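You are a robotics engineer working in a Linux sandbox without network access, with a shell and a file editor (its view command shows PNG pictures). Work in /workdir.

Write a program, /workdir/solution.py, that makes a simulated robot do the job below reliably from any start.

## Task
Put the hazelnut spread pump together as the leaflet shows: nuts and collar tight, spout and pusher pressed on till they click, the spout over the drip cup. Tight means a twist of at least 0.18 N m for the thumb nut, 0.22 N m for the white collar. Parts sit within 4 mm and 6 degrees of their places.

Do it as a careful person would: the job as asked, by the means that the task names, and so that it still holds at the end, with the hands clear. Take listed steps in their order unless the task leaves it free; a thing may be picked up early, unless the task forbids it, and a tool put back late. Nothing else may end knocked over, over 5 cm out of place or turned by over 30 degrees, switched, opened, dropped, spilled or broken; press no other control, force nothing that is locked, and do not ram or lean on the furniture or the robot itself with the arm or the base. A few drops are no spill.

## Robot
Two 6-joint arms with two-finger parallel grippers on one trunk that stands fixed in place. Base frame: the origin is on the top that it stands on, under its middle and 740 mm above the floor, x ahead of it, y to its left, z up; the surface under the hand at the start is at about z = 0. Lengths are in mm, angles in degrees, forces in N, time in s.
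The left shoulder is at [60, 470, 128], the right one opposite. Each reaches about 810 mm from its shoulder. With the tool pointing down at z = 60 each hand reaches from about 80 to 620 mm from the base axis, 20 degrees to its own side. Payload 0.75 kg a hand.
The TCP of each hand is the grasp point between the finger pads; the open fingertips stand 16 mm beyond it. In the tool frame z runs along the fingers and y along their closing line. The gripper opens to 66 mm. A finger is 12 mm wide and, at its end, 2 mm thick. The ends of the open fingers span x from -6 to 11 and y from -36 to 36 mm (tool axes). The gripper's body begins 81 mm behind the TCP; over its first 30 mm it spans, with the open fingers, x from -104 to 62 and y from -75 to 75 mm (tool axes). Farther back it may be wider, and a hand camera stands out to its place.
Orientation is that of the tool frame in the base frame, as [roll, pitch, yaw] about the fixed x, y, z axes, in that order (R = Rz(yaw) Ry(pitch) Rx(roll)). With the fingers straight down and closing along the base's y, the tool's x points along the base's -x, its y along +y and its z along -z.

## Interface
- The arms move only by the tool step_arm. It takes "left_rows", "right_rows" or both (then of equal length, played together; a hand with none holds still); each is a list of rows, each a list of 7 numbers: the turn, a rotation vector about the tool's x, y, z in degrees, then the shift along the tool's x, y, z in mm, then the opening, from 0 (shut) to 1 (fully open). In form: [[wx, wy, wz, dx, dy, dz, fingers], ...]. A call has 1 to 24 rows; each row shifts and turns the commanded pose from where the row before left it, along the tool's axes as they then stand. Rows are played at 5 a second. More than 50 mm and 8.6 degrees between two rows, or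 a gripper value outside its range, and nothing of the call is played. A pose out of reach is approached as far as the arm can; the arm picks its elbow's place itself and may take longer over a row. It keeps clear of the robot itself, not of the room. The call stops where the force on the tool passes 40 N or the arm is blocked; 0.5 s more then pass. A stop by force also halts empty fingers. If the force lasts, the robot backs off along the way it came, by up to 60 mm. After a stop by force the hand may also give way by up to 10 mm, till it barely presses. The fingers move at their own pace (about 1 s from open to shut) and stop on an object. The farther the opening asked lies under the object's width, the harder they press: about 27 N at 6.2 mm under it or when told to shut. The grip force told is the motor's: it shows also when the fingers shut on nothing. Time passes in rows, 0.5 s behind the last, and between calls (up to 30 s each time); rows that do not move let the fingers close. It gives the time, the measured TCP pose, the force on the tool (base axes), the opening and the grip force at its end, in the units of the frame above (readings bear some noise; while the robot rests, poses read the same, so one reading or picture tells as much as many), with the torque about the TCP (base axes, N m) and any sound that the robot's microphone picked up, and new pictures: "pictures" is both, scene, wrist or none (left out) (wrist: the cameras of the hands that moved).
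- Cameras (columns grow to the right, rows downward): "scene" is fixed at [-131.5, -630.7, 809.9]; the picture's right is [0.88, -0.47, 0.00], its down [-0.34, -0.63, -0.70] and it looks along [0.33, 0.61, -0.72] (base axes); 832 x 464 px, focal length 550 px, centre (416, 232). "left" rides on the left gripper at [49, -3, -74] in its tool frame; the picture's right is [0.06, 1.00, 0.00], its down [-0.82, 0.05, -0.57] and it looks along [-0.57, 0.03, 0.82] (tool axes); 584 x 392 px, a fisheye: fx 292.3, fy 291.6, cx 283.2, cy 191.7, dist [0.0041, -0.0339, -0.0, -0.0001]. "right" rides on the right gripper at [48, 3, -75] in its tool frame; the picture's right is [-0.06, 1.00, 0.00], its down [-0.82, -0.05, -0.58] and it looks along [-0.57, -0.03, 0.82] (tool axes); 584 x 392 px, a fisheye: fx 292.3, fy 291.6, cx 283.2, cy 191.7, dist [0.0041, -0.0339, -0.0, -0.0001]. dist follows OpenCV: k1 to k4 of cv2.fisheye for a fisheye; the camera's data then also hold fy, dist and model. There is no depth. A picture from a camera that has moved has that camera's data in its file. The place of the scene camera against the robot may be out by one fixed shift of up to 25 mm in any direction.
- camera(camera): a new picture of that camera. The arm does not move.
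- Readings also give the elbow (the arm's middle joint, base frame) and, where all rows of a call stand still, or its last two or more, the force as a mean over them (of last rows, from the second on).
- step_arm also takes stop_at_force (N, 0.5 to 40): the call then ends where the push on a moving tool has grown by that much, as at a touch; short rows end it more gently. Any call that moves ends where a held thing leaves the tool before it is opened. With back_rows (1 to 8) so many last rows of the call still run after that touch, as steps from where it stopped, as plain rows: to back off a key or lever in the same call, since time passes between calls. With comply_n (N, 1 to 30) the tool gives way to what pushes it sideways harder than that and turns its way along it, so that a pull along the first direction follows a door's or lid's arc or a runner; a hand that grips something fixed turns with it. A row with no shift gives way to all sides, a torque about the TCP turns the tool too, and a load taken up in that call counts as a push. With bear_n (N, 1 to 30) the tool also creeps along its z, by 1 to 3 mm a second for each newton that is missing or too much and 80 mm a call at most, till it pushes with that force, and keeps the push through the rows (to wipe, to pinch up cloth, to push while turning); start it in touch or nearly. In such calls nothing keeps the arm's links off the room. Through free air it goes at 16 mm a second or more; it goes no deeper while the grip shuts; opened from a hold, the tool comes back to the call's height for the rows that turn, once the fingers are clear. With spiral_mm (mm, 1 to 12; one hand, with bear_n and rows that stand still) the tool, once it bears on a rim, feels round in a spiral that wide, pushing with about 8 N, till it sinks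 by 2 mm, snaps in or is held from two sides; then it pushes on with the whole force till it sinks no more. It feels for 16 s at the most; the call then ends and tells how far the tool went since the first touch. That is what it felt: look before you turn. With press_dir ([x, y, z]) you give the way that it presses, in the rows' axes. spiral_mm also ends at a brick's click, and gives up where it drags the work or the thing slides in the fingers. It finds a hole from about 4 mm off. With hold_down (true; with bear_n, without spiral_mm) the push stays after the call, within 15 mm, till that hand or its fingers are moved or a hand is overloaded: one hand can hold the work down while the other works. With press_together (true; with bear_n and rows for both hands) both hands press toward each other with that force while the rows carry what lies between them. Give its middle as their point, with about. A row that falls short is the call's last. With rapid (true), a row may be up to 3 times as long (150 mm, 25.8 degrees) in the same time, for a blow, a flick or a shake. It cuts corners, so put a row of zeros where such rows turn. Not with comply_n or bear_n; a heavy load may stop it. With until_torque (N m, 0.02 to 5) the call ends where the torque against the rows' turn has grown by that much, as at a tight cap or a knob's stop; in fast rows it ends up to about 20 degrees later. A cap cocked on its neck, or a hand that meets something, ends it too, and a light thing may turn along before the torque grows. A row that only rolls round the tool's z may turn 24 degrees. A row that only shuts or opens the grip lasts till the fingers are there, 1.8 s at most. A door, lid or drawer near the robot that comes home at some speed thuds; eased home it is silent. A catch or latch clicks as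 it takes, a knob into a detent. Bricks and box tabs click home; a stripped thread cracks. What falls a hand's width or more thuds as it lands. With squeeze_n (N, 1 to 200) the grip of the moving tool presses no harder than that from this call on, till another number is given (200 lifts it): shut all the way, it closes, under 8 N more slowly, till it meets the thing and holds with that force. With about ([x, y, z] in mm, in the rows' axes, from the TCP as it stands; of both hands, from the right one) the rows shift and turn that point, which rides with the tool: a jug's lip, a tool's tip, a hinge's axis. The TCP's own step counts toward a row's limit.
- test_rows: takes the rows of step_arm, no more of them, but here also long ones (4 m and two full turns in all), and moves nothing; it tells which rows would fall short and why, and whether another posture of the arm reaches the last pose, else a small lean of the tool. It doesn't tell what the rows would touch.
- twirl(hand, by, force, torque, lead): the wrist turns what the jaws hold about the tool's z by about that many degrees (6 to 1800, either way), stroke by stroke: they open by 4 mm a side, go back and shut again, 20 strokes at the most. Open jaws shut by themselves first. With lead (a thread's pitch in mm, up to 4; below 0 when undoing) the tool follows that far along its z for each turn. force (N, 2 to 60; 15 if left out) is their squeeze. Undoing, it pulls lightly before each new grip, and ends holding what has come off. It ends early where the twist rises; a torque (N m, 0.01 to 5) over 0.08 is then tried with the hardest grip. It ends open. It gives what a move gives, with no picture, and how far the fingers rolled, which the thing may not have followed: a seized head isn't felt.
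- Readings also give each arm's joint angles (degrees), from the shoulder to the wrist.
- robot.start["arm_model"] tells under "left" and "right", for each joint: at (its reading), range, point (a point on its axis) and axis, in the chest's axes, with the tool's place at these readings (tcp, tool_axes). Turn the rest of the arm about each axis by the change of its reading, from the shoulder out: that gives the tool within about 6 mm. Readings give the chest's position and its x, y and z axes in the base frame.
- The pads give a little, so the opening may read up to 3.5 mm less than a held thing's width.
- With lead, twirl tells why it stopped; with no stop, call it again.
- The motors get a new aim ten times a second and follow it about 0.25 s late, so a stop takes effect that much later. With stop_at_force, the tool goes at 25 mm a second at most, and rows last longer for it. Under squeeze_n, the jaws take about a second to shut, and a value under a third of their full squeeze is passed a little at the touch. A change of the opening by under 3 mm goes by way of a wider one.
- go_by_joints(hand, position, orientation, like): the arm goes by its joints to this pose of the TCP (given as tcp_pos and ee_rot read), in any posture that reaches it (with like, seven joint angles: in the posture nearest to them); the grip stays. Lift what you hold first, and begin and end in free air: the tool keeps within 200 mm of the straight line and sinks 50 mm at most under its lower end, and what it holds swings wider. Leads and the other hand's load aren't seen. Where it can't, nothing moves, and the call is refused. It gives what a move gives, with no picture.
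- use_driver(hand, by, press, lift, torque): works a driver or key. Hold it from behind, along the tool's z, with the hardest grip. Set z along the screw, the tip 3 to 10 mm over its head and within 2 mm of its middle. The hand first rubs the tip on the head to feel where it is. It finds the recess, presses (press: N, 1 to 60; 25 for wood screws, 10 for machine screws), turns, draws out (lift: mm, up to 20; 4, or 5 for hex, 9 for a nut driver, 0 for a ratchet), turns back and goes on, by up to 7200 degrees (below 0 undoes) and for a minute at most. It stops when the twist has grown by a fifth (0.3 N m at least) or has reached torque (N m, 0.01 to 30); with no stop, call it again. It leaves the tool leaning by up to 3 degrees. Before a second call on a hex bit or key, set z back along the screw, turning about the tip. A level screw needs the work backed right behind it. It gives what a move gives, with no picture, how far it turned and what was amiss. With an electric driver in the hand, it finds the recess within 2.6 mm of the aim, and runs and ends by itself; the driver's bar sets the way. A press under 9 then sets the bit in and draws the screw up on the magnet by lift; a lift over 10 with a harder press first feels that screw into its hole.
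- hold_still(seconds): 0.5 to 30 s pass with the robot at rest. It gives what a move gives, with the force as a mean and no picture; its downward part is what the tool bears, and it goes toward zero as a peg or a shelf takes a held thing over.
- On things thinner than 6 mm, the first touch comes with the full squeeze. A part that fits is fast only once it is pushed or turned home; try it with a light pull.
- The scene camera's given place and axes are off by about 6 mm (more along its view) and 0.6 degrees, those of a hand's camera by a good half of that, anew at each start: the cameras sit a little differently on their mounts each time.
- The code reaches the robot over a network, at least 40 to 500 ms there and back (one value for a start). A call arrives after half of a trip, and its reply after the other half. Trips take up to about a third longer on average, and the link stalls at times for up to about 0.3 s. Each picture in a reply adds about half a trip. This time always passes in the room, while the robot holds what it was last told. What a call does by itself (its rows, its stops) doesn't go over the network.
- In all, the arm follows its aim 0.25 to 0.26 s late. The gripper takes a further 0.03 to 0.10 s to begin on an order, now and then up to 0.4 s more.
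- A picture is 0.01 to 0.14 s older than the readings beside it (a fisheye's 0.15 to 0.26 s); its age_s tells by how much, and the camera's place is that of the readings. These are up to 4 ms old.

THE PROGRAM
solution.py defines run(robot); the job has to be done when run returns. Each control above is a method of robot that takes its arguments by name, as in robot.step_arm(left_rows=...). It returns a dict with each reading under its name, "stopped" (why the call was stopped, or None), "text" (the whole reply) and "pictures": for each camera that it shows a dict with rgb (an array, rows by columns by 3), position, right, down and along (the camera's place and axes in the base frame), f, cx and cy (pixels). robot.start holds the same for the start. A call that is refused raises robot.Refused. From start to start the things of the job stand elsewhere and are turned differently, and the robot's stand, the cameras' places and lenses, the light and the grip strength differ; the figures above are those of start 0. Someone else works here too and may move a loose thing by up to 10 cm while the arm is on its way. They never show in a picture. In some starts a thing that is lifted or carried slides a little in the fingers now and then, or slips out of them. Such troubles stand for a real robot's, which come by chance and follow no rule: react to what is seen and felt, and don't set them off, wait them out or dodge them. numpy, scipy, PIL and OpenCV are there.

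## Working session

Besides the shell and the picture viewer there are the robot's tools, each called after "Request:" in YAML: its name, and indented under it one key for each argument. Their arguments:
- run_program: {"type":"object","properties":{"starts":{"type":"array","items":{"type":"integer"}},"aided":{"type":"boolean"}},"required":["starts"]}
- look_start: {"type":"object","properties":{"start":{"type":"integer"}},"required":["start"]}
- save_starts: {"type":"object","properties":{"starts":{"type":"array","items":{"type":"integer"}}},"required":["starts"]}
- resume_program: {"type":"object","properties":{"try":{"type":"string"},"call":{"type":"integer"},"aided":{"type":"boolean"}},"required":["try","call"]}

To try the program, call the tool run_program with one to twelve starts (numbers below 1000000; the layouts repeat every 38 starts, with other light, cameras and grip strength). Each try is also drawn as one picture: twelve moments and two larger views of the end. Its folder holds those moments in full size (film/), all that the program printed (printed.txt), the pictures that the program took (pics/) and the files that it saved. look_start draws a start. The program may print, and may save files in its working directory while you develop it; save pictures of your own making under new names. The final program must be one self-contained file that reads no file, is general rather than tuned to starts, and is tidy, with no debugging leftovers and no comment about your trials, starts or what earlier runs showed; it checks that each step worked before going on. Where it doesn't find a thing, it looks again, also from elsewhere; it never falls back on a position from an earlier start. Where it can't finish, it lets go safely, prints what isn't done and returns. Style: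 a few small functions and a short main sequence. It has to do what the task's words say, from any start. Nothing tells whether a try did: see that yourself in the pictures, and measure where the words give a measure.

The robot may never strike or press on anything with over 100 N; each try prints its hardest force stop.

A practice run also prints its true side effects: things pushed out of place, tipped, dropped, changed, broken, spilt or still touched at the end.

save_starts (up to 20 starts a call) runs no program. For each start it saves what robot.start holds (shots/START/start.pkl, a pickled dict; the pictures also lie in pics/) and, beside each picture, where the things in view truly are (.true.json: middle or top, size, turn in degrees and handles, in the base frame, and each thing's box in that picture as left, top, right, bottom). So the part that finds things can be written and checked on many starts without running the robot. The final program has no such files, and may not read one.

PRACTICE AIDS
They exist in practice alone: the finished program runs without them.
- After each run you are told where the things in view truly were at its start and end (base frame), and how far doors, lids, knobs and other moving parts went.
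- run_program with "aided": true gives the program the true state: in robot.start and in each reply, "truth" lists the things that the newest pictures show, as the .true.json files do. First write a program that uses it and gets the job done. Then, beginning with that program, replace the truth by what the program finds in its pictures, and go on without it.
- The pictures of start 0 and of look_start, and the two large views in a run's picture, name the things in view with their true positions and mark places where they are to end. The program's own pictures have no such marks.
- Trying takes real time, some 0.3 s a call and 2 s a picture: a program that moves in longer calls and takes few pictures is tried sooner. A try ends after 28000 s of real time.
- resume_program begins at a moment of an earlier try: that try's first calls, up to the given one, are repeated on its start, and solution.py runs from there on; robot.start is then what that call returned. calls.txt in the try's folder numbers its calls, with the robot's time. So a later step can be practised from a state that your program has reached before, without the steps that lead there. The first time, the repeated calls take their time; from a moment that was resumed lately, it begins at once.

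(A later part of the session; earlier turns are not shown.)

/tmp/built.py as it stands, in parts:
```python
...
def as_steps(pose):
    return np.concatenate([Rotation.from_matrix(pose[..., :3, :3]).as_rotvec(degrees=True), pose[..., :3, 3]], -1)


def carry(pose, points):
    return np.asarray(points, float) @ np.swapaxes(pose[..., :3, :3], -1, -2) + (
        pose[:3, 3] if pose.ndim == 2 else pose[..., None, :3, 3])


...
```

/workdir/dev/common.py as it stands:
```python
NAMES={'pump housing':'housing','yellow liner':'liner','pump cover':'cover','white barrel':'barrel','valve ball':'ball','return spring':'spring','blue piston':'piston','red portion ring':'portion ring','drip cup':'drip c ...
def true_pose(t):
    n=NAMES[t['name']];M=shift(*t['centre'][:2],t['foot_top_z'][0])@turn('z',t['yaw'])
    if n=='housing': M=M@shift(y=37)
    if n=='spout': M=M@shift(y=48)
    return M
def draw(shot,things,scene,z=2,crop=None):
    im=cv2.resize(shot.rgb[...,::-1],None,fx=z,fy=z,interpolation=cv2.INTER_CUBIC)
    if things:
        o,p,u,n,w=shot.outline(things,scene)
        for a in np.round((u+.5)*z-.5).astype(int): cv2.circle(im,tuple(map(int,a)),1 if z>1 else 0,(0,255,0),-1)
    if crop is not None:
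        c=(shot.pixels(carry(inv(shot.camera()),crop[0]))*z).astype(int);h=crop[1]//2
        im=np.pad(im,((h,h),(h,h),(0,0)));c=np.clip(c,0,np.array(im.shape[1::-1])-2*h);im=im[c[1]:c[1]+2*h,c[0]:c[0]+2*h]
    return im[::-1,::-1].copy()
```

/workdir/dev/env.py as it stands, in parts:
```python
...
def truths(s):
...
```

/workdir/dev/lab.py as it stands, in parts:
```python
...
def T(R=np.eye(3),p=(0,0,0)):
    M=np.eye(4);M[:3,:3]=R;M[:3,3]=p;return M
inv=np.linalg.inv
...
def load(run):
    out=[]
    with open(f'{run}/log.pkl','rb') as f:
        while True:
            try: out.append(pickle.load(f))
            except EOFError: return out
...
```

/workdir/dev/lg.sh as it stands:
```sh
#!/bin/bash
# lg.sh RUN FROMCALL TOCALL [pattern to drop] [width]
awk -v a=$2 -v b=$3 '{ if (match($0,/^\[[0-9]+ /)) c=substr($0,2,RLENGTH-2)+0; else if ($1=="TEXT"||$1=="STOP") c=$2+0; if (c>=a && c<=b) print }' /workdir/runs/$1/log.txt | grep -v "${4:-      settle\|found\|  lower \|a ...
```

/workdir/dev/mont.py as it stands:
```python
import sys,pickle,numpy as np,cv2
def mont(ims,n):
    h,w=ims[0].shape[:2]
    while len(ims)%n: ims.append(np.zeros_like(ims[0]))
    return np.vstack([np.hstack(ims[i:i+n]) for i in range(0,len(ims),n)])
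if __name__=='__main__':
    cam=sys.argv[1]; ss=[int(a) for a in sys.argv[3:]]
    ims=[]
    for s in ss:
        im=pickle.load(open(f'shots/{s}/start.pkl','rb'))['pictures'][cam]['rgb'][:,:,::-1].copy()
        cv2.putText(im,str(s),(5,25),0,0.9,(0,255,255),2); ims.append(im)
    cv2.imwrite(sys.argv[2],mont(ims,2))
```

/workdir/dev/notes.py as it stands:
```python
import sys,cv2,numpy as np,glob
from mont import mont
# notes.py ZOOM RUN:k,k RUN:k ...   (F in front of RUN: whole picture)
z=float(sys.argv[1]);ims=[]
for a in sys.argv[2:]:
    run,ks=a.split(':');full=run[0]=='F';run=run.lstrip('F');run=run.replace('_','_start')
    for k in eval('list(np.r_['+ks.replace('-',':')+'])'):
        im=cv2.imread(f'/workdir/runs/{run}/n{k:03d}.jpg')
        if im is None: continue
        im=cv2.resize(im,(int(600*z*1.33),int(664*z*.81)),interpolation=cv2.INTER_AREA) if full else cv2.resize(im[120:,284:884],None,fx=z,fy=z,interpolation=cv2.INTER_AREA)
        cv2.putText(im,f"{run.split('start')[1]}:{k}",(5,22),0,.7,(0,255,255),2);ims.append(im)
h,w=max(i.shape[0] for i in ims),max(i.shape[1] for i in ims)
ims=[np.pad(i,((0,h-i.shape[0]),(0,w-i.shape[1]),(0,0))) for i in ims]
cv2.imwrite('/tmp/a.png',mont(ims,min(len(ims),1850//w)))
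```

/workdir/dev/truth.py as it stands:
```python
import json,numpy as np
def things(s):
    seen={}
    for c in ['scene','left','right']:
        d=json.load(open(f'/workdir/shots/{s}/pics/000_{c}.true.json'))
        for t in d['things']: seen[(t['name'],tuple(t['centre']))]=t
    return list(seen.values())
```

```bash
cd /workdir; grep -n "== push" runs/029_start39/log.txt | cut -c1-200; dev/lg.sh 029_start39 850 1045 "      settle\|found\|allow a\|stops so" 190 | head -150
```

```text
599:[802 1188] == pusher 5.28 left (array([75.4, 56.5, 50. , -6.7, 27.8, 13.5]), 572.4083514938782) (array([ 48.7, -14.9, 119. ,   9.9,  29.6,  -8.1]), 358.86406769669725) lean 48.0
613:[884 1302] == pusher 6.66 right (array([ 81.4,  12.7, 133.7, -54.5,  63.6, 143. ]), 293.3991568582953) (array([65.5, 30.9, 57.8,  2.4, 45. , -1.2]), 557.4272616899239) lean 48.0
[884 1302] == pusher 6.66 right (([81.4, 12.7, 133.7, -54.5, 63.6, 143.]), 293.3) (([65.5, 30.9, 57.8, 2.4, 45. , -1.2]), 557.4) lean 48.0
[884 1302] view 25 30
[891 1319] <125> pump 0.61 [0.5 0.1 -0.3 0.2 0.6 0.6] line:0.13 cove:0.61 barr:0.00 coll:0.60 drip:0.48 port:0.59 thum:0.62 thum:0.46 pist:0.38 spou:0.48 
[891 1319] <126> pump 0.61 [0.5 0.1 -0.3 0.2 0.6 0.6] line:0.00 cove:0.70 barr:0.00 coll:0.62 drip:0.49 port:0.57 thum:0.63 thum:0.05 pist:0.37 spou:0.46 
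[896 1329] <127> on table 0.58 [1. -0.1 0.7] | mine-true [8.4 2.2 -1.7] t0.0/0
[902 1337] settled 6 0.44 0.62 [-0.9 0.2 0.1]
[903 1337] <128> on table 0.45 [-1.2 0.4 1.5] | mine-true [7.3 2.7 -0.3] t0.0/0
[903 1337] settled 0 1.5 -0.83 [-0.9 0.2 0.1]
[906 1341] <129> load 0.37 0.42 38.7 [-0. -0.3 0.1 0.2 0.1 0.] kept [-0. 2.9 0.1 4.6 0.1 -8.2] | mine-true [7.5 2.1 0.1] t1.2/1
[910 1349] <130> load 0.31 0.41 38.7 [-0. -0. 0.1 0.1 -0.1 0.] SLIP [0.3 3.3 -0.2 4.5 0. -8.] | mine [-16.4 2.9 273.2] t1.1 true [-5.6 0.7 271.] t1 y-4 [260.0, 282.0]
[910 1349] <131> over 0.41 [-0. 0. -0. 0. 0. 0.] | mine [-16.4 2.8 273.1] t1.1 true [-5.6 0.7 271.] t1 y-4 [260.0, 282.0]
[912 1353] settled 2 0.39 0.58 [-0.1 -0.1 0.]
[912 1353] lower 17.58 push 1.72 [-0.1 0.4] [-0.1 -0.1 0.] [0.1 0.7 -0.2 0.1 0.3 -0.1] | mine [-0.2 -1.6 229.2] t0.6 true [9.8 -3.9 228.] t3 y-4 [216.0, 239.0]
[913 1354] lower 14.97 push 2.79 [-0.1 0.5] [-0.2 -0.1 -0.] [0.1 0.8 -0.2 0.4 0.2 -0.3] | mine [-0.1 -1.6 226.6] t0.6 true [9.8 -3.9 225.] t3 y-4 [214.0, 237.0]
[914 1355] lower 13.88 push 4.23 [0.2 1.3] [-0. -0.5 0.2] [0.2 0.8 -0.2 0.1 -0.1 0.2] | mine [0.7 -1.6 225.5] t0.7 true [10.8 -3.7 224.] t2 y-3 [213.0, 235.0]
[914 1355] feel 0 3 [-0.2 -1.3 -0.]
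[916 1364] lower 11.5 push 0.74 [0.2 -0.7] [0.1 0.2 -0.1] [0.1 0.7 0. 0. 0.1 -0.1] | mine [-1.2 -2.1 223.1] t0.5 true [8.8 -4.2 222.] t19 y0 [205.0, 239.0]
[917 1365] lower 11.41 push 3.85 [0.5 -0.2] [0.2 -0. -0.1] [0.2 0.7 -0.4 -0.1 0.3 0.1] | mine [-0.7 -2.3 223.] t0.3 true [8.8 -4.2 222.] t18 y0 [205.0, 239.0]
[924 1373] settled 6 0.11 1.22 [0.1 -0.5 0.2]
[924 1373] lower 18.22 push -0.6 [-0.1 0.1] [0.1 -0.5 0.2] [0. 2.5 0.3 0.1 0.1 0.] | mine [-2.1 -1.3 229.8] t0.6 true [7.4 -2.4 229.] t18 y0 [213.0, 246.0]
[925 1374] lower 18.42 push -3.68 [-0.1 -0.] [0.1 -0.5 0.2] [0. 2.4 -0.1 0.1 0.4 0.1] | mine [-2.1 -1.4 230.] t0.6 true [7.6 -3.4 230.] t18 y0 [213.0, 247.0]
[926 1375] lower 18.63 push -2.13 [0.3 -0.] [0.3 -0.5 -0.] [0.1 2.4 -0.4 -0.2 0.6 0.3] | mine [-2.1 -1.7 230.2] t0.5 true [7.6 -3.4 230.] t18 y0 [213.0, 246.0]
[927 1376] lower 14.85 push 0.86 [0.1 -1.] [0.4 -0.2 -0.] [0.1 2.2 0.1 -0.4 0.5 0.4] | mine [-3. -1.8 226.5] t0.2 true [6.7 -3.6 226.] t18 y0 [209.0, 243.0]
[928 1377] lower 15.15 push -0.2 [0.3 -0.7] [0.4 -0.4 -0.1] [0.1 2.1 -0.2 -0.5 0.6 0.5] | mine [-2.8 -1.8 226.8] t0.4 true [6.7 -3.6 226.] t18 y0 [209.0, 243.0]
[929 1378] lower 15.24 push 1.29 [0.9 -0.2] [0.4 -0.6 -0.1] [0. 2. -0.5 -0.6 0.7 0.5] | mine [-2.1 -2.3 226.9] t0.5 true [7.6 -3.4 226.] t18 y0 [210.0, 243.0]
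[930 1380] lower 12.5 push 0.4 [-1.1 0.3] [-0.2 -0.5 -0.2] [0. 1.9 -0.2 0.1 0.5 -0.2] | mine [-2. -0.3 224.1] t0.6 true [8.2 -1.2 223.] t18 y1 [207.0, 240.0]
[931 1381] lower 11.38 push 2.96 [-0.8 1.3] [-0.3 -0.9 -0.2] [0. 1.9 -0.3 0.3 0.2 -0.4] | mine [-1.1 -0.4 223.] t0.9 true [8.4 -2.2 223.] t17 y1 [206.0, 239.0]
[932 1382] lower 11.19 push 4.31 [-0.8 1.6] [-0.2 -1.1 -0.2] [0. 1.9 -0.5 0.1 0.3 -0.2] | mine [-0.8 -0.4 222.8] t1.1 true [8.4 -2.2 222.] t17 y1 [206.0, 239.0]
[932 1382] feel 1.5 3 [0.8 -1.6 -0.]
[934 1390] lower 9.07 push 0.69 [-0.7 -0.8] [0.4 -0.7 -0.] [0.2 1.6 0.2 -0.4 0. 0.5] | mine [-3. -0.9 220.7] t0.6 true [6.4 -2.7 221.] t27 y4 [201.0, 240.0]
[935 1391] lower 8.95 push 2.65 [-0.1 -0.5] [0.3 -0.9 -0.] [0.1 1.6 -0.1 -0.2 0.2 0.2] | mine [-2.7 -1.5 220.6] t0.8 true [6.4 -2.7 221.] t27 y4 [201.0, 240.0]
[936 1392] lower 8.76 push 4.25 [0.1 -0.2] [0.4 -1.1 -0.] [0.1 1.5 -0.4 -0.3 0.3 0.4] | mine [-2.3 -1.6 220.4] t1.0 true [6.7 -3.6 221.] t27 y4 [201.0, 240.0]
[941 1398] settled 4 0.41 -1.78 [0.4 -0.1 -0.]
[941 1398] lower 15.22 push -10.01 [-0.4 -0.1] [0.4 -0.1 -0.] [0.2 0.3 1.3 -0.5 -0.3 0.4] | mine [0.7 -1.6 226.8] t0.2 true [9.6 -3. 227.] t28 y4 [207.0, 247.0]
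[942 1400] lower 13.0 push -9.02 [-0.3 0.6] [0.3 0.1 -0.] [0.2 0.6 0.7 -0.3 0.2 0.2] | mine [1.4 -1.6 224.6] t0.4 true [10.8 -3.7 225.] t28 y4 [205.0, 245.0]
[943 1401] lower 13.1 push -3.8 [0.2 0.6] [0.3 0.1 0.1] [0.1 0.7 0.1 -0.2 0.8 0.2] | mine [1.5 -2. 224.7] t0.4 true [10.8 -3.7 225.] t28 y4 [205.0, 245.0]
[944 1402] lower 13.8 push -0.01 [0.8 1.4] [0.3 -0.4 0.1] [0.1 0.6 -0.2 -0.3 0.6 0.4] | mine [2.4 -2.4 225.4] t0.5 true [12. -4.5 225.] t28 y4 [205.0, 245.0]
[945 1403] lower 11.87 push 1.61 [1. 2.] [0.2 -0.5 0.] [0. 0.7 -0.5 -0. 0.6 0.] | mine [3. -2.5 223.5] t0.6 true [12. -4.5 224.] t28 y4 [204.0, 243.0]
[946 1404] lower 9.57 push 1.67 [1.3 2.2] [0.2 -0.5 0.] [0. 0.8 -0.7 0. 0.7 -0.] | mine [3.3 -2.8 221.2] t0.6 true [13. -4.2 221.] t28 y4 [201.0, 241.0]
[947 1405] lower 7.86 push 4.24 [1.6 3.1] [0.1 -1. 0.1] [0. 0.8 -0.6 0.1 0.3 -0.] | mine [4.2 -2.9 219.5] t0.9 true [13.9 -4. 220.] t31 y6 [199.0, 241.0]
[948 1406] lower 5.47 push 5.16 [1.8 3.5] [0.2 -1.1 0.1] [0. 0.8 -0.6 0. 0.1 0.1] | mine [4.5 -3. 217.1] t1.0 true [14.2 -5. 218.] t38 y9 [195.0, 242.0]
[949 1408] lower 4.26 push 6.14 [1.9 3.8] [0.2 -1.2 0.1] [0. 0.9 -0.8 0. 0.3 0.1] | mine [4.9 -3.1 215.9] t1.1 true [14.2 -5. 218.] t43 y12 [193.0, 242.0]
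[949 1408] press 4.26 push 6.14 [2.5 5.1] [0.2 -1.2 0.1] [0. 0.9 -0.8 0. 0.3 0.1] | mine [4.9 -3.1 215.9] t1.1 true [14.2 -5. 218.] t43 y12 [193.0, 242.0]
[950 1409] press 1.99 push 6.05 [1.6 4.] [0.3 -0.9 0.] [0.1 0.8 -0.4 -0.3 -0.5 0.4] | mine [3.6 -2.4 213.6] t0.8 true [13. -4.2 216.] t50 y15 [190.0, 242.0]
[951 1410] press 1.9 push 5.41 [0.7 3.3] [0.3 -0.8 0.1] [0.2 0.7 -0.6 -0.3 -0.7 0.5] | mine [2.7 -1.7 213.5] t0.7 true [11.8 -3.5 216.] t50 y16 [190.0, 242.0]
[952 1411] press 2.3 push 6.57 [-0.1 2.4] [0.2 -0.7 0.2] [0.2 0.3 -0.6 0.1 -1.3 0.3] | mine [1.7 -1.2 213.9] t0.7 true [10.6 -2.7 216.] t50 y16 [191.0, 242.0]
[953 1412] press 2.43 push 11.58 [-0.5 1.7] [0.4 -0.5 -0.2] [0.3 -0.2 -0.6 -0.2 -1.7 0.4] | mine [0.9 -0.9 214.] t0.4 true [10.6 -2.7 216.] t50 y15 [191.0, 242.0]
[954 1414] press 1.92 push 10.9 [-0.8 0.9] [0.3 -0.3 -0.1] [0.2 -0.6 -0.7 0.2 -2. 0.] | mine [0.1 -0.8 213.5] t0.3 true [9.6 -3. 217.] t49 y15 [191.0, 242.0]
[955 1415] press 1.84 push 16.35 [-0.8 0.1] [0.4 -0.2 -0.1] [0.2 -1.1 -0.8 0.3 -2.2 -0.1] | mine [-0.6 -1. 213.4] t0.2 true [9.6 -3. 217.] t48 y15 [191.0, 243.0]
[957 1423] press -6.43 push 7.22 [-1.1 -2.6] [0.6 1.7 0.1] [0.2 -0.5 -1.1 -0.2 -0.5 0.5] | mine [-3. -1.5 205.2] t1.8 true [11.8 -3.5 215.] t52 y20 [188.0, 243.0]
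[958 1424] press -7.64 push 11.55 [-0.5 -2.] [0.6 1.3 0.] [0.2 -0.5 -1.4 -0.2 -0.1 0.5] | mine [-2.4 -1.8 204.] t1.4 true [13. -4.2 215.] t53 y21 [187.0, 242.0]
[959 1426] press -12.25 push 9.05 [-0.7 -0.6] [0.5 0.8 -0.6] [0.3 -0.4 -1. -0.2 -0.7 -0.1] | mine [-1.2 -1.3 199.4] t1.0 true [44.2 -19.6 123.] t180 y108 [113.0, 134.0]
[960 1427] press -12.35 push 12.97 [-0.7 -0.6] [0.5 0.8 -0.6] [0.3 -0.3 -1.5 -0.2 0.1 -0.2] | mine [-1.2 -1.3 199.3] t1.0 true [44.2 -19.6 123.] t180 y108 [113.0, 134.0]
[961 1428] press -12.36 push 15.29 [-0.5 -0.4] [0.5 0.6 -0.5] [0.3 -0.7 -1.9 -0. 0. -0.5] | mine [-0.9 -1.5 199.3] t0.8 true [44.2 -19.6 123.] t180 y108 [113.0, 134.0]
[962 1429] press -12.36 push 17.69 [-0.4 -0.5] [0.5 0.1 -0.3] [0.2 -1.3 -1.5 0.1 -0.8 -0.6] | mine [-1.1 -1.7 199.3] t0.2 true [44.2 -19.6 123.] t180 y108 [113.0, 134.0]
[963 1430] press -12.46 push 21.34 [-0.4 -0.4] [0.5 -0.1 -0.2] [0.2 -1.7 -1.5 0.3 -1.2 -0.7] | mine [-1.1 -1.6 199.2] t0.0 true [44.2 -19.6 123.] t180 y108 [113.0, 134.0]
[965 1438] press -12.42 push 15.46 [-0.6 -0.6] [0.8 -0.2 0.1] [0.4 -1.8 -1.4 -0.5 -1.3 0.3] | mine [-1.2 -1.5 199.2] t0.1 true [44.2 -19.6 123.] t180 y108 [113.0, 134.0]
[966 1440] press -12.45 push 24.13 [-0.6 -0.5] [0.5 -0.2 -0.2] [0.3 -2.3 -1.5 -0.1 -1.6 -0.3] | mine [-1.2 -1.4 199.2] t0.1 true [44.2 -19.6 123.] t180 y108 [113.0, 134.0]
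[967 1441] press -12.44 push 16.89 [-0.7 -0.6] [0.6 -0.2 -0.] [0.3 -2.7 -1.6 -0.1 -1.8 -0.2] | mine [-1.3 -1.4 199.2] t0.1 true [44.2 -19.6 123.] t180 y108 [113.0, 134.0]
[968 1442] press -12.44 push 24.94 [-0.8 -0.6] [0.6 -0.2 -0.] [0.4 -3.1 -1.8 -0.1 -2. -0.1] | mine [-1.3 -1.3 199.2] t0.1 true [44.2 -19.6 123.] t180 y108 [113.0, 134.0]
[969 1443] press -12.53 push 29.38 [-0.7 -0.6] [0.7 -0.2 -0.1] [0.4 -3.5 -2. -0.4 -2.1 0.] | mine [-1.3 -1.3 199.1] t0.1 true [44.2 -19.6 123.] t180 y108 [113.0, 134.0]
 STOP 970 stopped in row 2 (right hand): the force on the tool passed its limit at 40 N (the readings are from after the stop); the commanded pose is now the me
[970 1444] TROUBLE the pusher does not click
[1033 1530] ferry? inf inf
[1033 1530] TROUBLE no hand can take the pusher to its place
saved step12.pkl at call 1033
```

```bash
cd /workdir/dev; python3 notes.py .75 029_39:127,128,129,130,131
```

```text
(no output)
```

View /tmp/a.png

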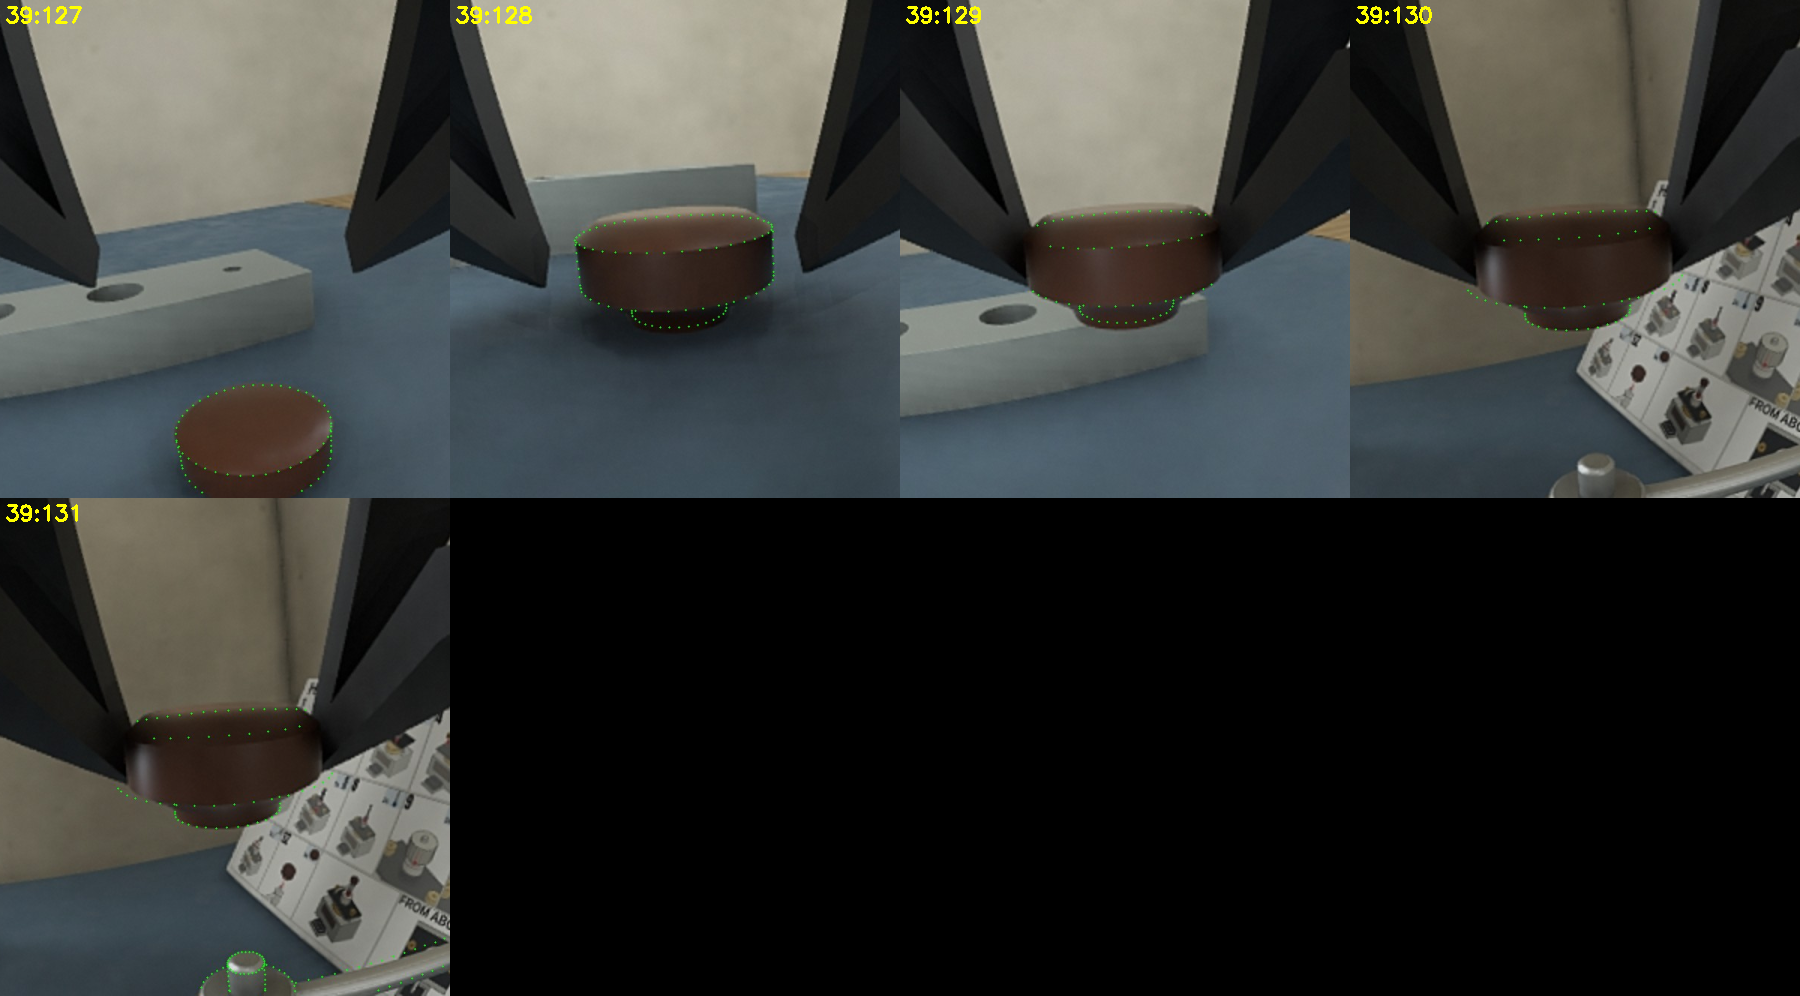

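```bash
cd /workdir/dev; cat > t_over.py <<'E'
import sys,re,glob,collections,numpy as np
D=collections.defaultdict(list)
def vec(s): return np.array(s.split(),float)
for f in sorted(glob.glob(f'/workdir/runs/{sys.argv[1]}*/log.txt')):
    s=f.split('start')[1].split('/')[0];name=None;want=False
    for l in open(f):
        if m:=re.search(r'\] == (?!ferry)(\D+) [\d.]+ (\w).*lean (\S+)',l): name,lean,slips=m[1],float(m[3]),0
        if 'SLIP' in l: slips+=1
        if '  over' in l: want=True
        if want and ' lower ' in l and (m:=re.search(r'mine \[(.*?)\] t(\S+) true \[(.*?)\] t(\S+)',l)):
            want=False;d=vec(m[1])-vec(m[3]);D[name].append(f"{s}{'*'*slips}/{lean:.0f}:{np.hypot(*d[:2]):.1f},{d[2]:.0f},t{float(m[2]):.0f}/{float(m[4]):.0f}")
for k in D: print(k,' '.join(D[k]))
E
python3 t_over.py 029; cd ..;  grep -n "TROUBLE\|STOP.*force\|REFUSED" runs/029_start{48,53,57,65,67,72,75}/log.txt | sed 's/runs.029_start//; s/log.txt:[0-9]*://; s/  */ /g' | cut -c1-150
```

```text
drip cup 39**/0:0.6,-1,t0/8 42**/0:0.9,-3,t0/8 44**/8:1.2,1,t1/4 45*/16:1.6,1,t0/4 47*/8:1.2,-1,t1/1 48*/8:1.9,6,t1/3 53*/0:1.3,1,t0/3 57**/0:1.5,1,t1/4 65**/0:1.2,-4,t0/10 67*/0:1.1,1,t1/3 72*/0:0.5,-1,t1/1 75**/-16:0.6,-0,t1/1
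liner 39*/0:0.5,-1,t0/0 42*/16:1.0,-0,t0/1 44*/24:2.3,-2,t0/2 45**/0:1.0,0,t1/1 47*/0:1.1,1,t0/1 48*/16:0.9,0,t0/1 53*/0:0.1,1,t0/1 57*/0:0.3,-0,t0/1 65/0:0.7,-0,t0/0 67*/8:0.6,-0,t0/0 72*/16:0.9,0,t0/1 75*/24:1.7,0,t1/2
cover 39/0:0.4,-2,t1/1 42/24:0.4,-1,t1/1 44/24:0.8,-1,t0/0 45/8:1.4,-2,t0/0 47/0:0.8,-2,t1/1 48/24:0.9,-2,t0/0 53/0:0.3,-1,t0/0 57/0:0.7,-1,t0/0 65/0:0.6,-2,t1/1 67/16:0.8,-2,t1/1 72/24:0.5,-2,t0/0 75/0:0.5,-1,t1/1
thumb nut 39/0:1.3,1,t1/1 39/-16:0.4,2,t1/1 42/40:1.6,0,t0/0 42/8:1.0,-0,t0/1 44*/40:2.0,2,t0/2 44*/16:0.5,1,t0/3 45/16:0.7,1,t0/0 45/0:0.6,1,t0/0 47/16:1.9,0,t0/1 47/0:2.1,2,t0/1 48/32:1.1,0,t1/1 48/-16:1.5,-0,t1/1 53/8:0.1,1,t0/1 53/48:1.6,1,t1/1 57/0:1.1,0,t0/1 57/8:0.7,0,t1/1 65/8:0.3,0,t0/1 65*/40:2.6,1,t1/1 67/24:1.6,1,t0/1 67/0:1.1,1,t0/0 72/40:2.5,1,t0/1 72/-32:1.3,1,t1/1 75/8:0.9,-0,t0/1 75/0:1.0,1,t0/0
barrel 39/48:2.9,2,t0/1 42/24:0.7,2,t1/1 44/48:0.9,1,t0/0 45/24:1.3,1,t1/1 47/24:0.3,1,t0/1 48/32:0.4,1,t1/1 53/48:1.9,2,t0/0 57/16:0.1,1,t1/1 65/40:0.5,1,t1/1 67/40:2.1,2,t0/1 72/24:0.4,0,t0/1 75/16:0.5,0,t0/0
ball 39*/40:1.6,1,t0/7 42/16:0.9,1,t0/1 44*/16:2.5,3,t0/40 45/16:1.0,1,t0/1 47/16:0.9,0,t0/7 48/48:1.0,0,t0/0 53*/40:2.8,2,t0/9 57/0:0.4,1,t0/0 65*/32:1.7,2,t0/7 67/48:0.7,1,t1/0 72/16:1.0,0,t0/1 75/8:0.5,1,t0/0
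spring 39/0:0.7,-2,t1/0 42/24:0.4,1,t0/2 44/16:0.0,-0,t0/1 45/16:0.6,-0,t0/0 47/8:0.1,1,t1/0 48/24:1.6,1,t0/0 53/24:0.7,-1,t1/1 65/0:1.8,0,t0/1 67/60:0.3,-0,t0/1 72/16:1.3,-0,t0/0 75/8:0.7,-1,t1/1
piston 39/48:2.3,1,t0/1 42/24:1.4,-0,t0/0 44/24:0.9,0,t0/0 45/16:1.7,0,t0/1 47/24:0.5,0,t0/1 48/32:1.3,1,t0/0 53/24:0.3,-0,t1/0 57/8:0.6,-0,t0/0 65/32:0.2,-2,t0/0 67/60:1.5,1,t0/0 72/24:1.7,0,t0/0 75/90:1.8,-1,t0/0
collar 39/40:1.1,2,t0/1 42*/60:2.6,0,t0/1 44/16:1.0,-0,t0/0 45/24:0.8,1,t0/0 47/16:0.7,1,t0/1 48*/24:0.9,1,t1/1 53/0:0.7,0,t0/0 65*/32:0.5,1,t1/1 67/16:1.2,0,t0/1 72/16:0.8,1,t0/1 75/40:1.2,0,t0/0
portion ring 39/40:0.3,1,t0/1 44/40:0.7,1,t0/1 45*/16:1.1,-1,t0/1 53*/40:1.4,1,t0/1 65/48:1.0,1,t0/0 67*/24:0.3,1,t1/3 72/48:1.2,1,t0/0 75/8:0.9,-0,t1/0
spout 39/48:2.5,1,t0/0 44/24:1.1,2,t1/1 45/16:2.1,1,t1/1 53/8:1.5,0,t1/0 65/40:0.3,1,t0/1 67*/48:2.5,1,t0/2 72*/24:0.9,-2,t0/3 75*/16:1.6,3,t1/3
pusher 39*/48:10.3,1,t1/3 44/24:0.6,1,t1/1 45/24:1.1,-0,t1/0 53/48:0.3,0,t0/1 65/40:1.0,0,t0/0 67/24:0.5,-1,t0/0 72/24:0.8,-0,t0/0 75/16:1.2,-1,t1/1
48/[1097 1839] TROUBLE the fingers have missed the collar
53/[294 484] TROUBLE the thumb nut does not sit in the fingers
57/[493 862] TROUBLE no hand can take the spring to its place
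57/[553 959] TROUBLE no hand can take the spring to its place
57/[613 1065] TROUBLE no hand can take the spring to its place
57/[676 1167] TROUBLE the piston is not in its place
57/[736 1263] TROUBLE no hand can take the piston to its place
57/[796 1367] TROUBLE no hand can take the piston to its place
65/[329 604] TROUBLE the hand does not come to rest at its place
67/[158 255] TROUBLE the cover is not where it was
```

```bash
cd /workdir/dev; cat > t_final.py <<'E'
from env import *
for run in sorted(glob.glob(f'/workdir/runs/{sys.argv[1]}*')):
    f=open(run+'/states.pkl','rb');T={};H0=None
    while True:
        try: st=pickle.load(f)
        except EOFError: break
        H=[t for t in st['truth'] if 'housing' in t['name']]
        if not H: continue
        Hp=true_pose(H[0]);H0=Hp if H0 is None else H0
        for t in st['truth']:
            n=NAMES.get(t['name']);p=carry(inv(Hp),t['centre'])
            if n in SEATS and norm(p[:2])<130 and p[2]<230 and (n!='thumb nut' or p[2]>100): T[n+('+-'[int(p[0]<0)] if n=='thumb nut' else '')]=(p,t['tilt'],(t['yaw']-H[0]['yaw']+90)%180-90)
    nom={'drip cup':(0,-102,16),'liner':(0,0,60),'cover':(0,0,119),'thumb nut+':(72,0,121),'thumb nut-':(-72,0,121),'barrel':(0,0,84),'ball':(0,0,37),'spring':(0,0,64),'piston':(0,0,145),'collar':(0,0,135),'portion ring':(0,0,157),'spout':(0,-48,195),'pusher':(0,0,213)}
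    out=[]
    for n,(p,tl,y) in T.items():
        d=p-nom[n]
        if norm(d)>2.4 or tl>2.5 and n!='ball' or n in('drip cup','spout') and abs(y)>1.5: out.append(f"{n} {d.round(1)} t{tl} y{y if n in('drip cup','spout') else 0:.0f}")
    print(run[-2:],'moved',as_steps(inv(H0)@Hp)[2:5].round(0),len(T),' | '.join(out))
E
python3 t_final.py 029;  ./lg.sh 029_start42 60 110 "      settle\|found" 230
```

```text
39 moved [-0.  0.  0.] 12 drip cup [ 0.  -1.7  0. ] t0 y-2 | spring [ 2.1 -1.6  0. ] t0 y0 | spout [-2.2 -1.8  0. ] t1 y-4
42 moved [0. 0. 1.] 10 drip cup [1. 1. 2.] t4 y0 | ball [  1.  -1. 115.] t1 y0 | collar [ 0. -6. 90.] t3 y0
44 moved [-1.  1. -0.] 13 ball [ 1.7 -2.   0. ] t34 y0 | spout [ 1.7 -1.2  0. ] t0 y2
45 moved [0. 1. 0.] 13 ball [-3.6 -1.1  0. ] t22 y0 | spring [-2.7  1.   0. ] t0 y0
47 moved [ 0. -0.  1.] 10 
48 moved [  7. -18.   0.] 10 
53 moved [0. 0. 0.] 13 spout [-0.2 -3.  -1. ] t2 y-1 | pusher [ 0.6 -3.   0. ] t2 y0
57 moved [-0.  0.  0.] 8 piston [ -2.8   2.  -54. ] t4 y0
65 moved [ 0. -1.  0.] 13 ball [ -1.   1. 116.] t7 y0
67 moved [ 0. -0. -1.] 13 spout [ 0.3 -3.3 -1. ] t3 y-1 | pusher [ 0.4 -3.5  0. ] t3 y0
72 moved [0. 0. 0.] 13 spout [ 2. -2. -1.] t2 y1 | pusher [ 2. -2.  0.] t2 y0
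75 moved [-1. -0. -1.] 13 drip cup [2.7 1.4 0. ] t0 y0 | ball [  1.  -0. 115.] t0 y0
[65 146] <1> pump 0.48 [0.1 0.1 -0.2 -0.1 0.2 -0.2] | mine-true [-0. -1.2 -0.8] t0.1/0
[65 146] <2> pump 0.48 [0.1 0.1 -0.2 -0.1 0.2 -0.2] | mine-true [-0. -1.2 -0.8] t0.1/0
[70 157] <3> on table 0.41 [0.5 2.3 -0.2] | mine-true [1. 1. -0.3] t0.0/0
[73 164] settled 3 0.79 0.61 [0.1 -0.4 0.2]
[74 164] <4> on table 0.35 [-0.1 -0. -0.2] | mine-true [0.9 1. -0.5] t0.0/0
[74 164] settled 0 0.8 0.81 [0.1 -0.4 0.3]
[77 168] <5> load 0.23 0.4 1.8 [-0. -0.1 0.4 -0.1 -0.1 0.] SLIP [0.7 -2. 1. -0.1 -0.7 0.7] | mine-true [1.8 1.2 0.2] t2.5/3
[82 179] <6> load 0.34 0.57 1.8 [0.1 0.1 0.4 0. 0. 0.1] SLIP [-1. -6.1 -1.3 0.4 -1.1 2.9] | mine [2.2 -100.4 57.] t8.5 true [2. -100. 59.] t2 y1 [49.0, 69.0]
[82 179] <7> over 0.54 [-0. -0. 0.1 0.1 0.3 0.3] | mine [2. -100.8 56.7] t8.5 true [2. -100. 59.] t2 y1 [49.0, 69.0]
[86 186] settled 4 0.26 0.22 [-0.4 -0.4 0.4]
[86 186] lower 7.22 push -2.25 [0.1 -0.2] [-0.4 -0.4 0.4] [-0. 0.7 0.2 0.1 0.5 -0.1] | mine [0.2 -101.9 23.1] t0.5 true [-0. -101. 26.] t8 y-1 [11.0, 41.0]
[87 188] lower 7.07 push -1.06 [0.8 -1.7] [-0.5 -0.7 0.4] [-0. 0.7 -0.3 0.1 0.6 -0.3] | mine [1.6 -101.2 23.] t0.8 true [1. -101. 26.] t8 y-1 [11.0, 41.0]
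[88 189] lower 5.05 push 2.78 [0.7 -2.3] [-0.6 -0.9 -0.1] [0. 0.5 -0. 0.1 0.1 0.1] | mine [2.1 -101.4 20.9] t1.2 true [2. -101. 25.] t7 y0 [11.0, 38.0]
[89 191] lower 3.38 push 0.01 [0.7 -1.6] [-0.7 -0.8 -0.1] [0. 0.3 0.1 -0. -0.2 0.2] | mine [1.4 -101.4 19.3] t1.2 true [2. -101. 24.] t7 y0 [11.0, 37.0]
[90 192] lower 3.48 push -0.51 [0.7 -1.6] [-0.7 -0.8 -0.1] [0. 0.2 -0.2 -0. 0.2 0.2] | mine [1.4 -101.4 19.4] t1.2 true [2. -101. 24.] t7 y0 [11.0, 37.0]
[91 194] lower 3.38 push 2.11 [0.8 -1.7] [-0.7 -0.8 -0.1] [0. 0.1 -0.5 -0. 0.6 0.1] | mine [1.5 -101.3 19.3] t1.2 true [2. -101. 24.] t7 y0 [11.0, 37.0]
[92 195] lower 2.98 push 4.19 [0.9 -2.1] [-0.7 -0.8 -0.1] [0. 0.2 -1. -0. 1. 0.1] | mine [1.9 -101.1 18.9] t1.2 true [2. -100. 23.] t6 y0 [10.0, 36.0]
[93 195] <8> load 0.48 0.49 1.9 [0.1 -0.1 -0.1 -0.2 -0.3 -0.] kept [0.4 -0.1 -0.3 -0.2 -0.4 -0.7] | mine [2.1 -101.5 18.9] t1.2 true [2. -100. 23.] t6 y0 [10.0, 36.0]
[97 202] <9> pump 0.59 [-0.3 -0.1 0.2 0.1 -1.7 1.7] drip:0.55 | mine [-2.4 -100.1 16.3] t0.2 true [1. -100. 18.] t4 y0 [7.0, 29.0]
saved step0.pkl at call 97
[97 202] == liner 2.29 left (([40. , 7.2, 110.4, 2.4, 47.4, -10.5]), 392.8) (([57.7, 36.8, 60.8, 7.8, 70. , -33.]), 550.2) lean 16.0
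[97 202] view 25 15
[104 213] <10> pump 0.56 [0.3 0.1 -0.1 0.4 1.5 -0.9] drip:0.56 | mine [-2. -99.9 15.8] t0.5 true [1. -100. 18.] t4 y0 [7.0, 29.0]
[104 213] <11> pump 0.56 [0.3 0.1 -0.1 0.4 1.5 -0.9] drip:0.50 | mine [-2. -99.9 15.8] t0.5 true [1. -100. 18.] t4 y0 [7.0, 29.0]
[108 220] <12> on table 0.49 [0. -0. 0.9] | mine-true [1.6 -1. 0.4] t0.0/0
```

```bash
cd /workdir/dev; python3 notes.py .6 029_42:5,6,8,9,10 029_65:5,6,8 029_39:5,6
```

```text
(no output)
```

View /tmp/a.png

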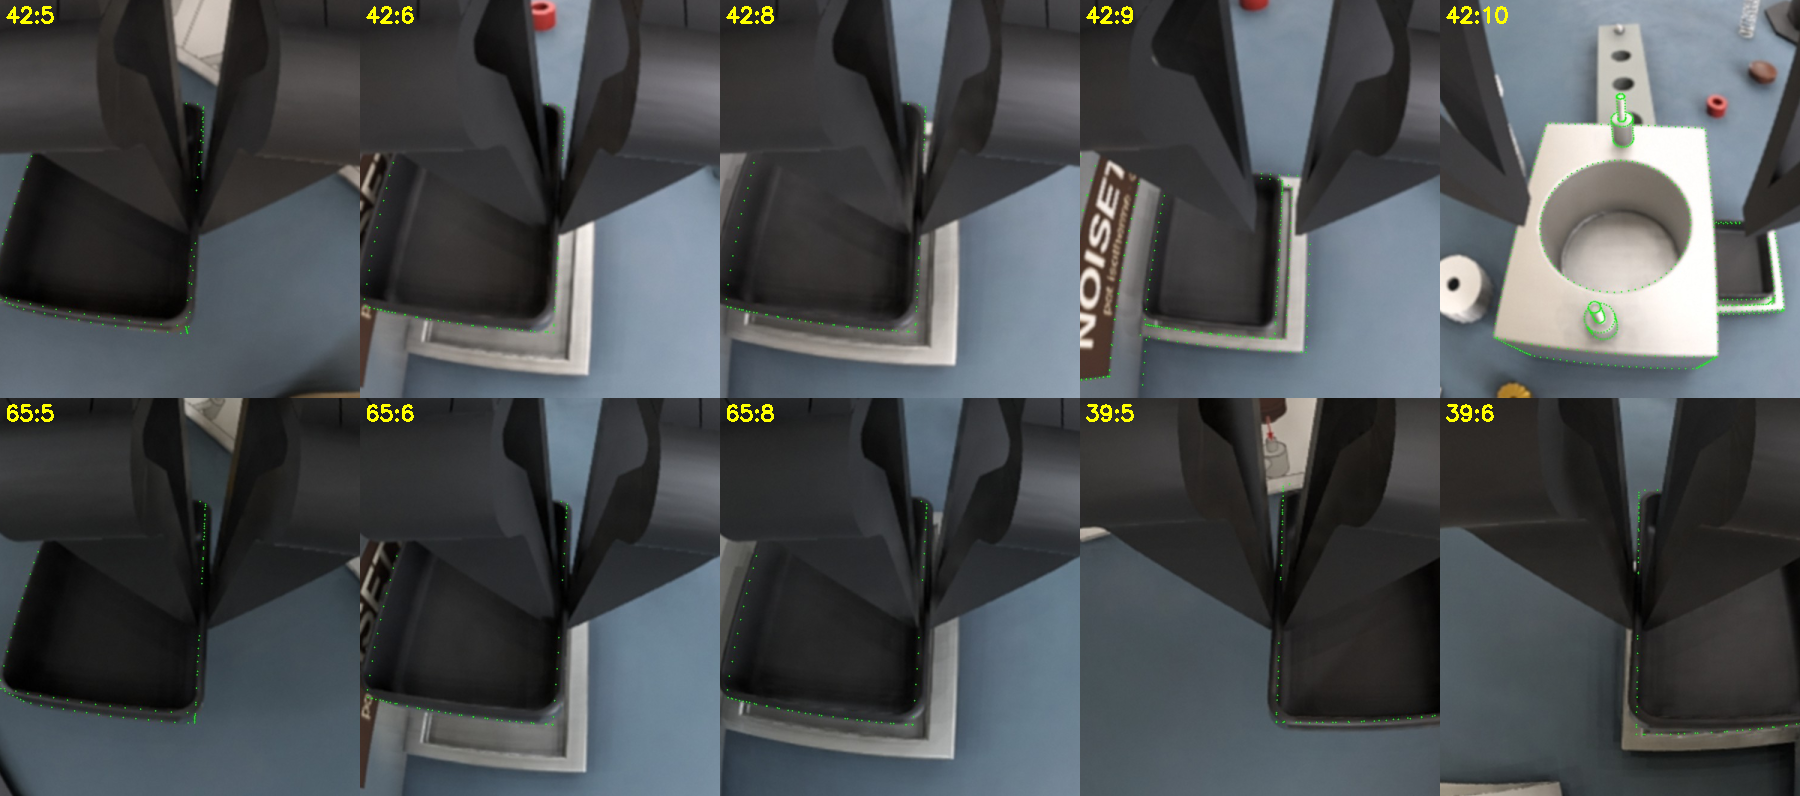

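```bash
cd /workdir/dev; python3 - <<'E'
from env import *
for t in truths(0): print(t['name'],t.get('size'),t['foot_top_z'],end=' | ')
E
echo; grep -n "== thumb" ../runs/029_start48/log.txt | cut -c1-220;  ./lg.sh 029_start48 240 800 "settle\|found\|lower\|  pump\|STOP" 170 | awk 'NR<12 || NR%4==0' | head -50
```

```text
pump housing [176.0, 206.0, 127.0] [0.0, 127.0] | yellow liner [98.0, 96.0, 93.0] [0.0, 93.0] | pump cover [176.0, 104.0, 24.0] [0.0, 24.0] | white barrel [42.0, 42.0, 122.0] [0.0, 122.0] | valve ball [16.0, 16.0, 16.0] [27.0, 43.0] | return spring [24.0, 23.0, 70.0] [0.0, 70.0] | blue piston [25.0, 25.0, 92.0] [0.0, 92.0] | red portion ring [24.0, 23.0, 16.0] [0.0, 16.0] | drip cup [70.0, 55.0, 18.0] [0.0, 18.0] | thumb nut [28.0, 27.0, 16.0] [0.0, 16.0] | thumb nut [28.0, 27.0, 16.0] [0.0, 16.0] | white collar [56.0, 56.0, 28.0] [0.0, 28.0] | steel spout [27.0, 123.0, 37.0] [0.0, 37.0] | brown pusher [40.0, 40.0, 21.0] [0.0, 21.0] | draining block [240.0, 60.0, 28.0] [0.0, 28.0] | pump leaflet [420.0, 193.0, 265.0] [0.0, 265.0] | 
142:[200 384] == thumb nut 3.16 left (array([ 17.7,   9.2, 129.2, -39.8,  15.9,  58.6]), 314.4364267450923) (array([44.9, 38.1, 55.4,  1.9, 56. ,  1. ]), 562.2821796385357) lean 32.0
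501:[738 1220] == thumb nut 3.96 left (array([ 22.6, -10.9, 148.5,   8. ,  58.9,  21.9]), 222.89787869022072) (array([  40.6,   32.8,   60.4,  -13.9,   81.3, -111.3]), 551.9786226341827) lean -16.0
[250 471] stroke 0 51.84 False False 0.09 [-0.3 -0.4 -2.4] 28.7 | mine [71.7 -0.3 126.8] t0.1 true [72. 0.3 127.] t0 y-151 [119.0, 135.0]
[254 478] stroke 1 51.9 False False 0.02 [-0.7 0.1 -4.] 27.6 | mine [72. 0. 126.9] t0.1 true [72. 0.3 127.] t0 y159 [119.0, 135.0]
[259 487] stroke 2 51.99 False False 0.06 [-0.7 -0.3 -2.1] 27.8 | mine [72. 0. 126.7] t0.1 true [72. 0.3 127.] t0 y124 [119.0, 135.0]
[263 493] stroke 3 51.9 False False 0.08 [-0.9 -0.7 -1.] 28.0 | mine [72. 0. 126.6] t0.1 true [72. 0.3 127.] t0 y88 [118.0, 135.0]
[269 502] stroke 4 51.9 False False 0.07 [-0.2 0.2 -2.9] 27.6 | mine [71.4 -0.5 126.1] t0.5 true [72. 0.3 126.] t0 y51 [118.0, 134.0]
[274 511] stroke 5 51.88 False False 0.01 [-0.9 -0.7 0.] 28.0 | mine [72. 0. 126.3] t0.2 true [72. 0.3 126.] t0 y16 [118.0, 134.0]
[279 520] stroke 6 51.88 False False 0.1 [-1.3 -1.6 2.5] 27.5 | mine [72. 0. 126.1] t0.2 true [72. 0.3 126.] t0 y-20 [118.0, 134.0]
[283 526] stroke 7 51.9 False False 0.06 [-0.8 -1. 0.7] 27.6 | mine [72. 0. 126.] t0.2 true [72. 0.3 126.] t0 y-57 [118.0, 134.0]
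[289 535] stroke 8 51.9 False False 0.05 [-0.9 -1.3 0.9] 27.7 | mine [71.6 -0.3 125.6] t0.4 true [72. 0.3 126.] t0 y-93 [118.0, 134.0]
[293 542] stroke 9 51.9 False False 0.1 [-1.3 -0.8 -0.1] 28.0 | mine [72. 0. 125.7] t0.2 true [72. 0.3 126.] t0 y-128 [118.0, 134.0]
[297 550] stroke 10 51.9 False False 0.11 [-1.2 0.1 -1.5] 27.7 | mine [72. 0. 125.6] t0.2 true [72. 0.3 126.] t0 y-164 [118.0, 134.0]
[302 558] stroke 11 51.98 False False 0.07 [-1.5 -0.3 0.8] 28.1 | mine [72. 0. 125.4] t0.2 true [72. 0.3 126.] t0 y160 [118.0, 134.0]
[324 594] stroke 15 51.91 False False 0.12 [-0.1 -0.7 -3.8] 27.6 | mine [72. 0. 124.8] t0.2 true [72. 0.3 125.] t0 y14 [117.0, 133.0]
[356 644] stroke 19 51.9 False False 0.05 [-0.7 1.3 -3.4] 27.6 | mine [72. 0. 124.3] t0.3 true [72. 0.3 125.] t0 y-128 [117.0, 133.0]
[378 680] stroke 23 51.87 False False 0.06 [-0.7 1.1 -2.] 27.5 | mine [72. 0. 123.7] t0.2 true [72. -0.7 125.] t0 y88 [116.0, 133.0]
[403 720] stroke 27 51.92 False False 0.07 [-0.9 -0.3 -1.4] 27.7 | mine [72. 0. 123.1] t0.2 true [72. -0.7 124.] t0 y-56 [116.0, 132.0]
[422 750] stroke 31 51.9 False False 0.04 [-0.7 0.4 -1.] 27.9 | mine [72. 0. 122.5] t0.2 true [72. -0.7 124.] t0 y160 [116.0, 132.0]
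[442 781] stroke 35 51.9 False False 0.03 [-0.8 0.1 0.9] 27.9 | mine [72. 0. 122.] t0.2 true [72. -0.7 123.] t0 y16 [115.0, 131.0]
[464 817] stroke 39 51.9 False False 0.04 [-1. 1.1 -0.3] 27.7 | mine [72. 0. 121.4] t0.3 true [72. -0.7 123.] t0 y-127 [115.0, 131.0]
[498 872] stroke 43 51.89 False True 0.06 [-1.4 2.4 -0.3] 27.6 | mine [72. 0. 121.] t0.2 true [72. -0.7 123.] t0 y90 [115.0, 131.0]
[545 942] stroke 47 51.91 False True 0.07 [-1.1 1.6 -0.5] 27.5 | mine [72. 0. 121.] t0.2 true [72. -0.7 122.] t0 y-55 [114.0, 130.0]
[593 1012] stroke 51 40.48 True True -0.06 [-1.9 2.9 -1.9] 27.0 | mine [72. 0. 121.] t0.2 true [72. -0.7 122.] t0 y174 [114.0, 130.0]
[636 1076] stroke 55 52.05 False True 0.09 [-1.6 2.2 1.7] 27.3 | mine [72. 0. 121.] t0.3 true [72. -0.7 121.] t0 y15 [113.0, 129.0]
[685 1148] stroke 59 29.51 True True -0.09 [-1.7 2.6 -2.6] 26.5 | mine [72. 0. 121.] t0.2 true [72. -0.7 121.] t0 y-104 [113.0, 129.0]
[734 1216] tighten [0.0, 0.31] 25.7 [5.3, -7.2, 11.4] | mine [72. 0. 121.] t0.2 true [72. -0.7 121.] t0 y-156 [113.0, 129.0]
[751 1249] <56> on table 0.66 [1.2 0.8 0.] | mine-true [5.2 -1.1 0.] t0.0/0
[763 1271] <60> over 0.69 [0. -0. 0. -0. 0. -0.] | mine [-73.3 -0.1 157.8] t0.1 true [-73.1 0.9 158.] t0 y-177 [150.0, 166.0]
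[796 1332] stroke 1 300.0 False False -0.01 [0.4 1. 0.8] 25.6 | mine [-72. -0. 126.2] t0.1 true [-72.1 0.8 125.] t0 y-58 [117.0, 133.0]
```

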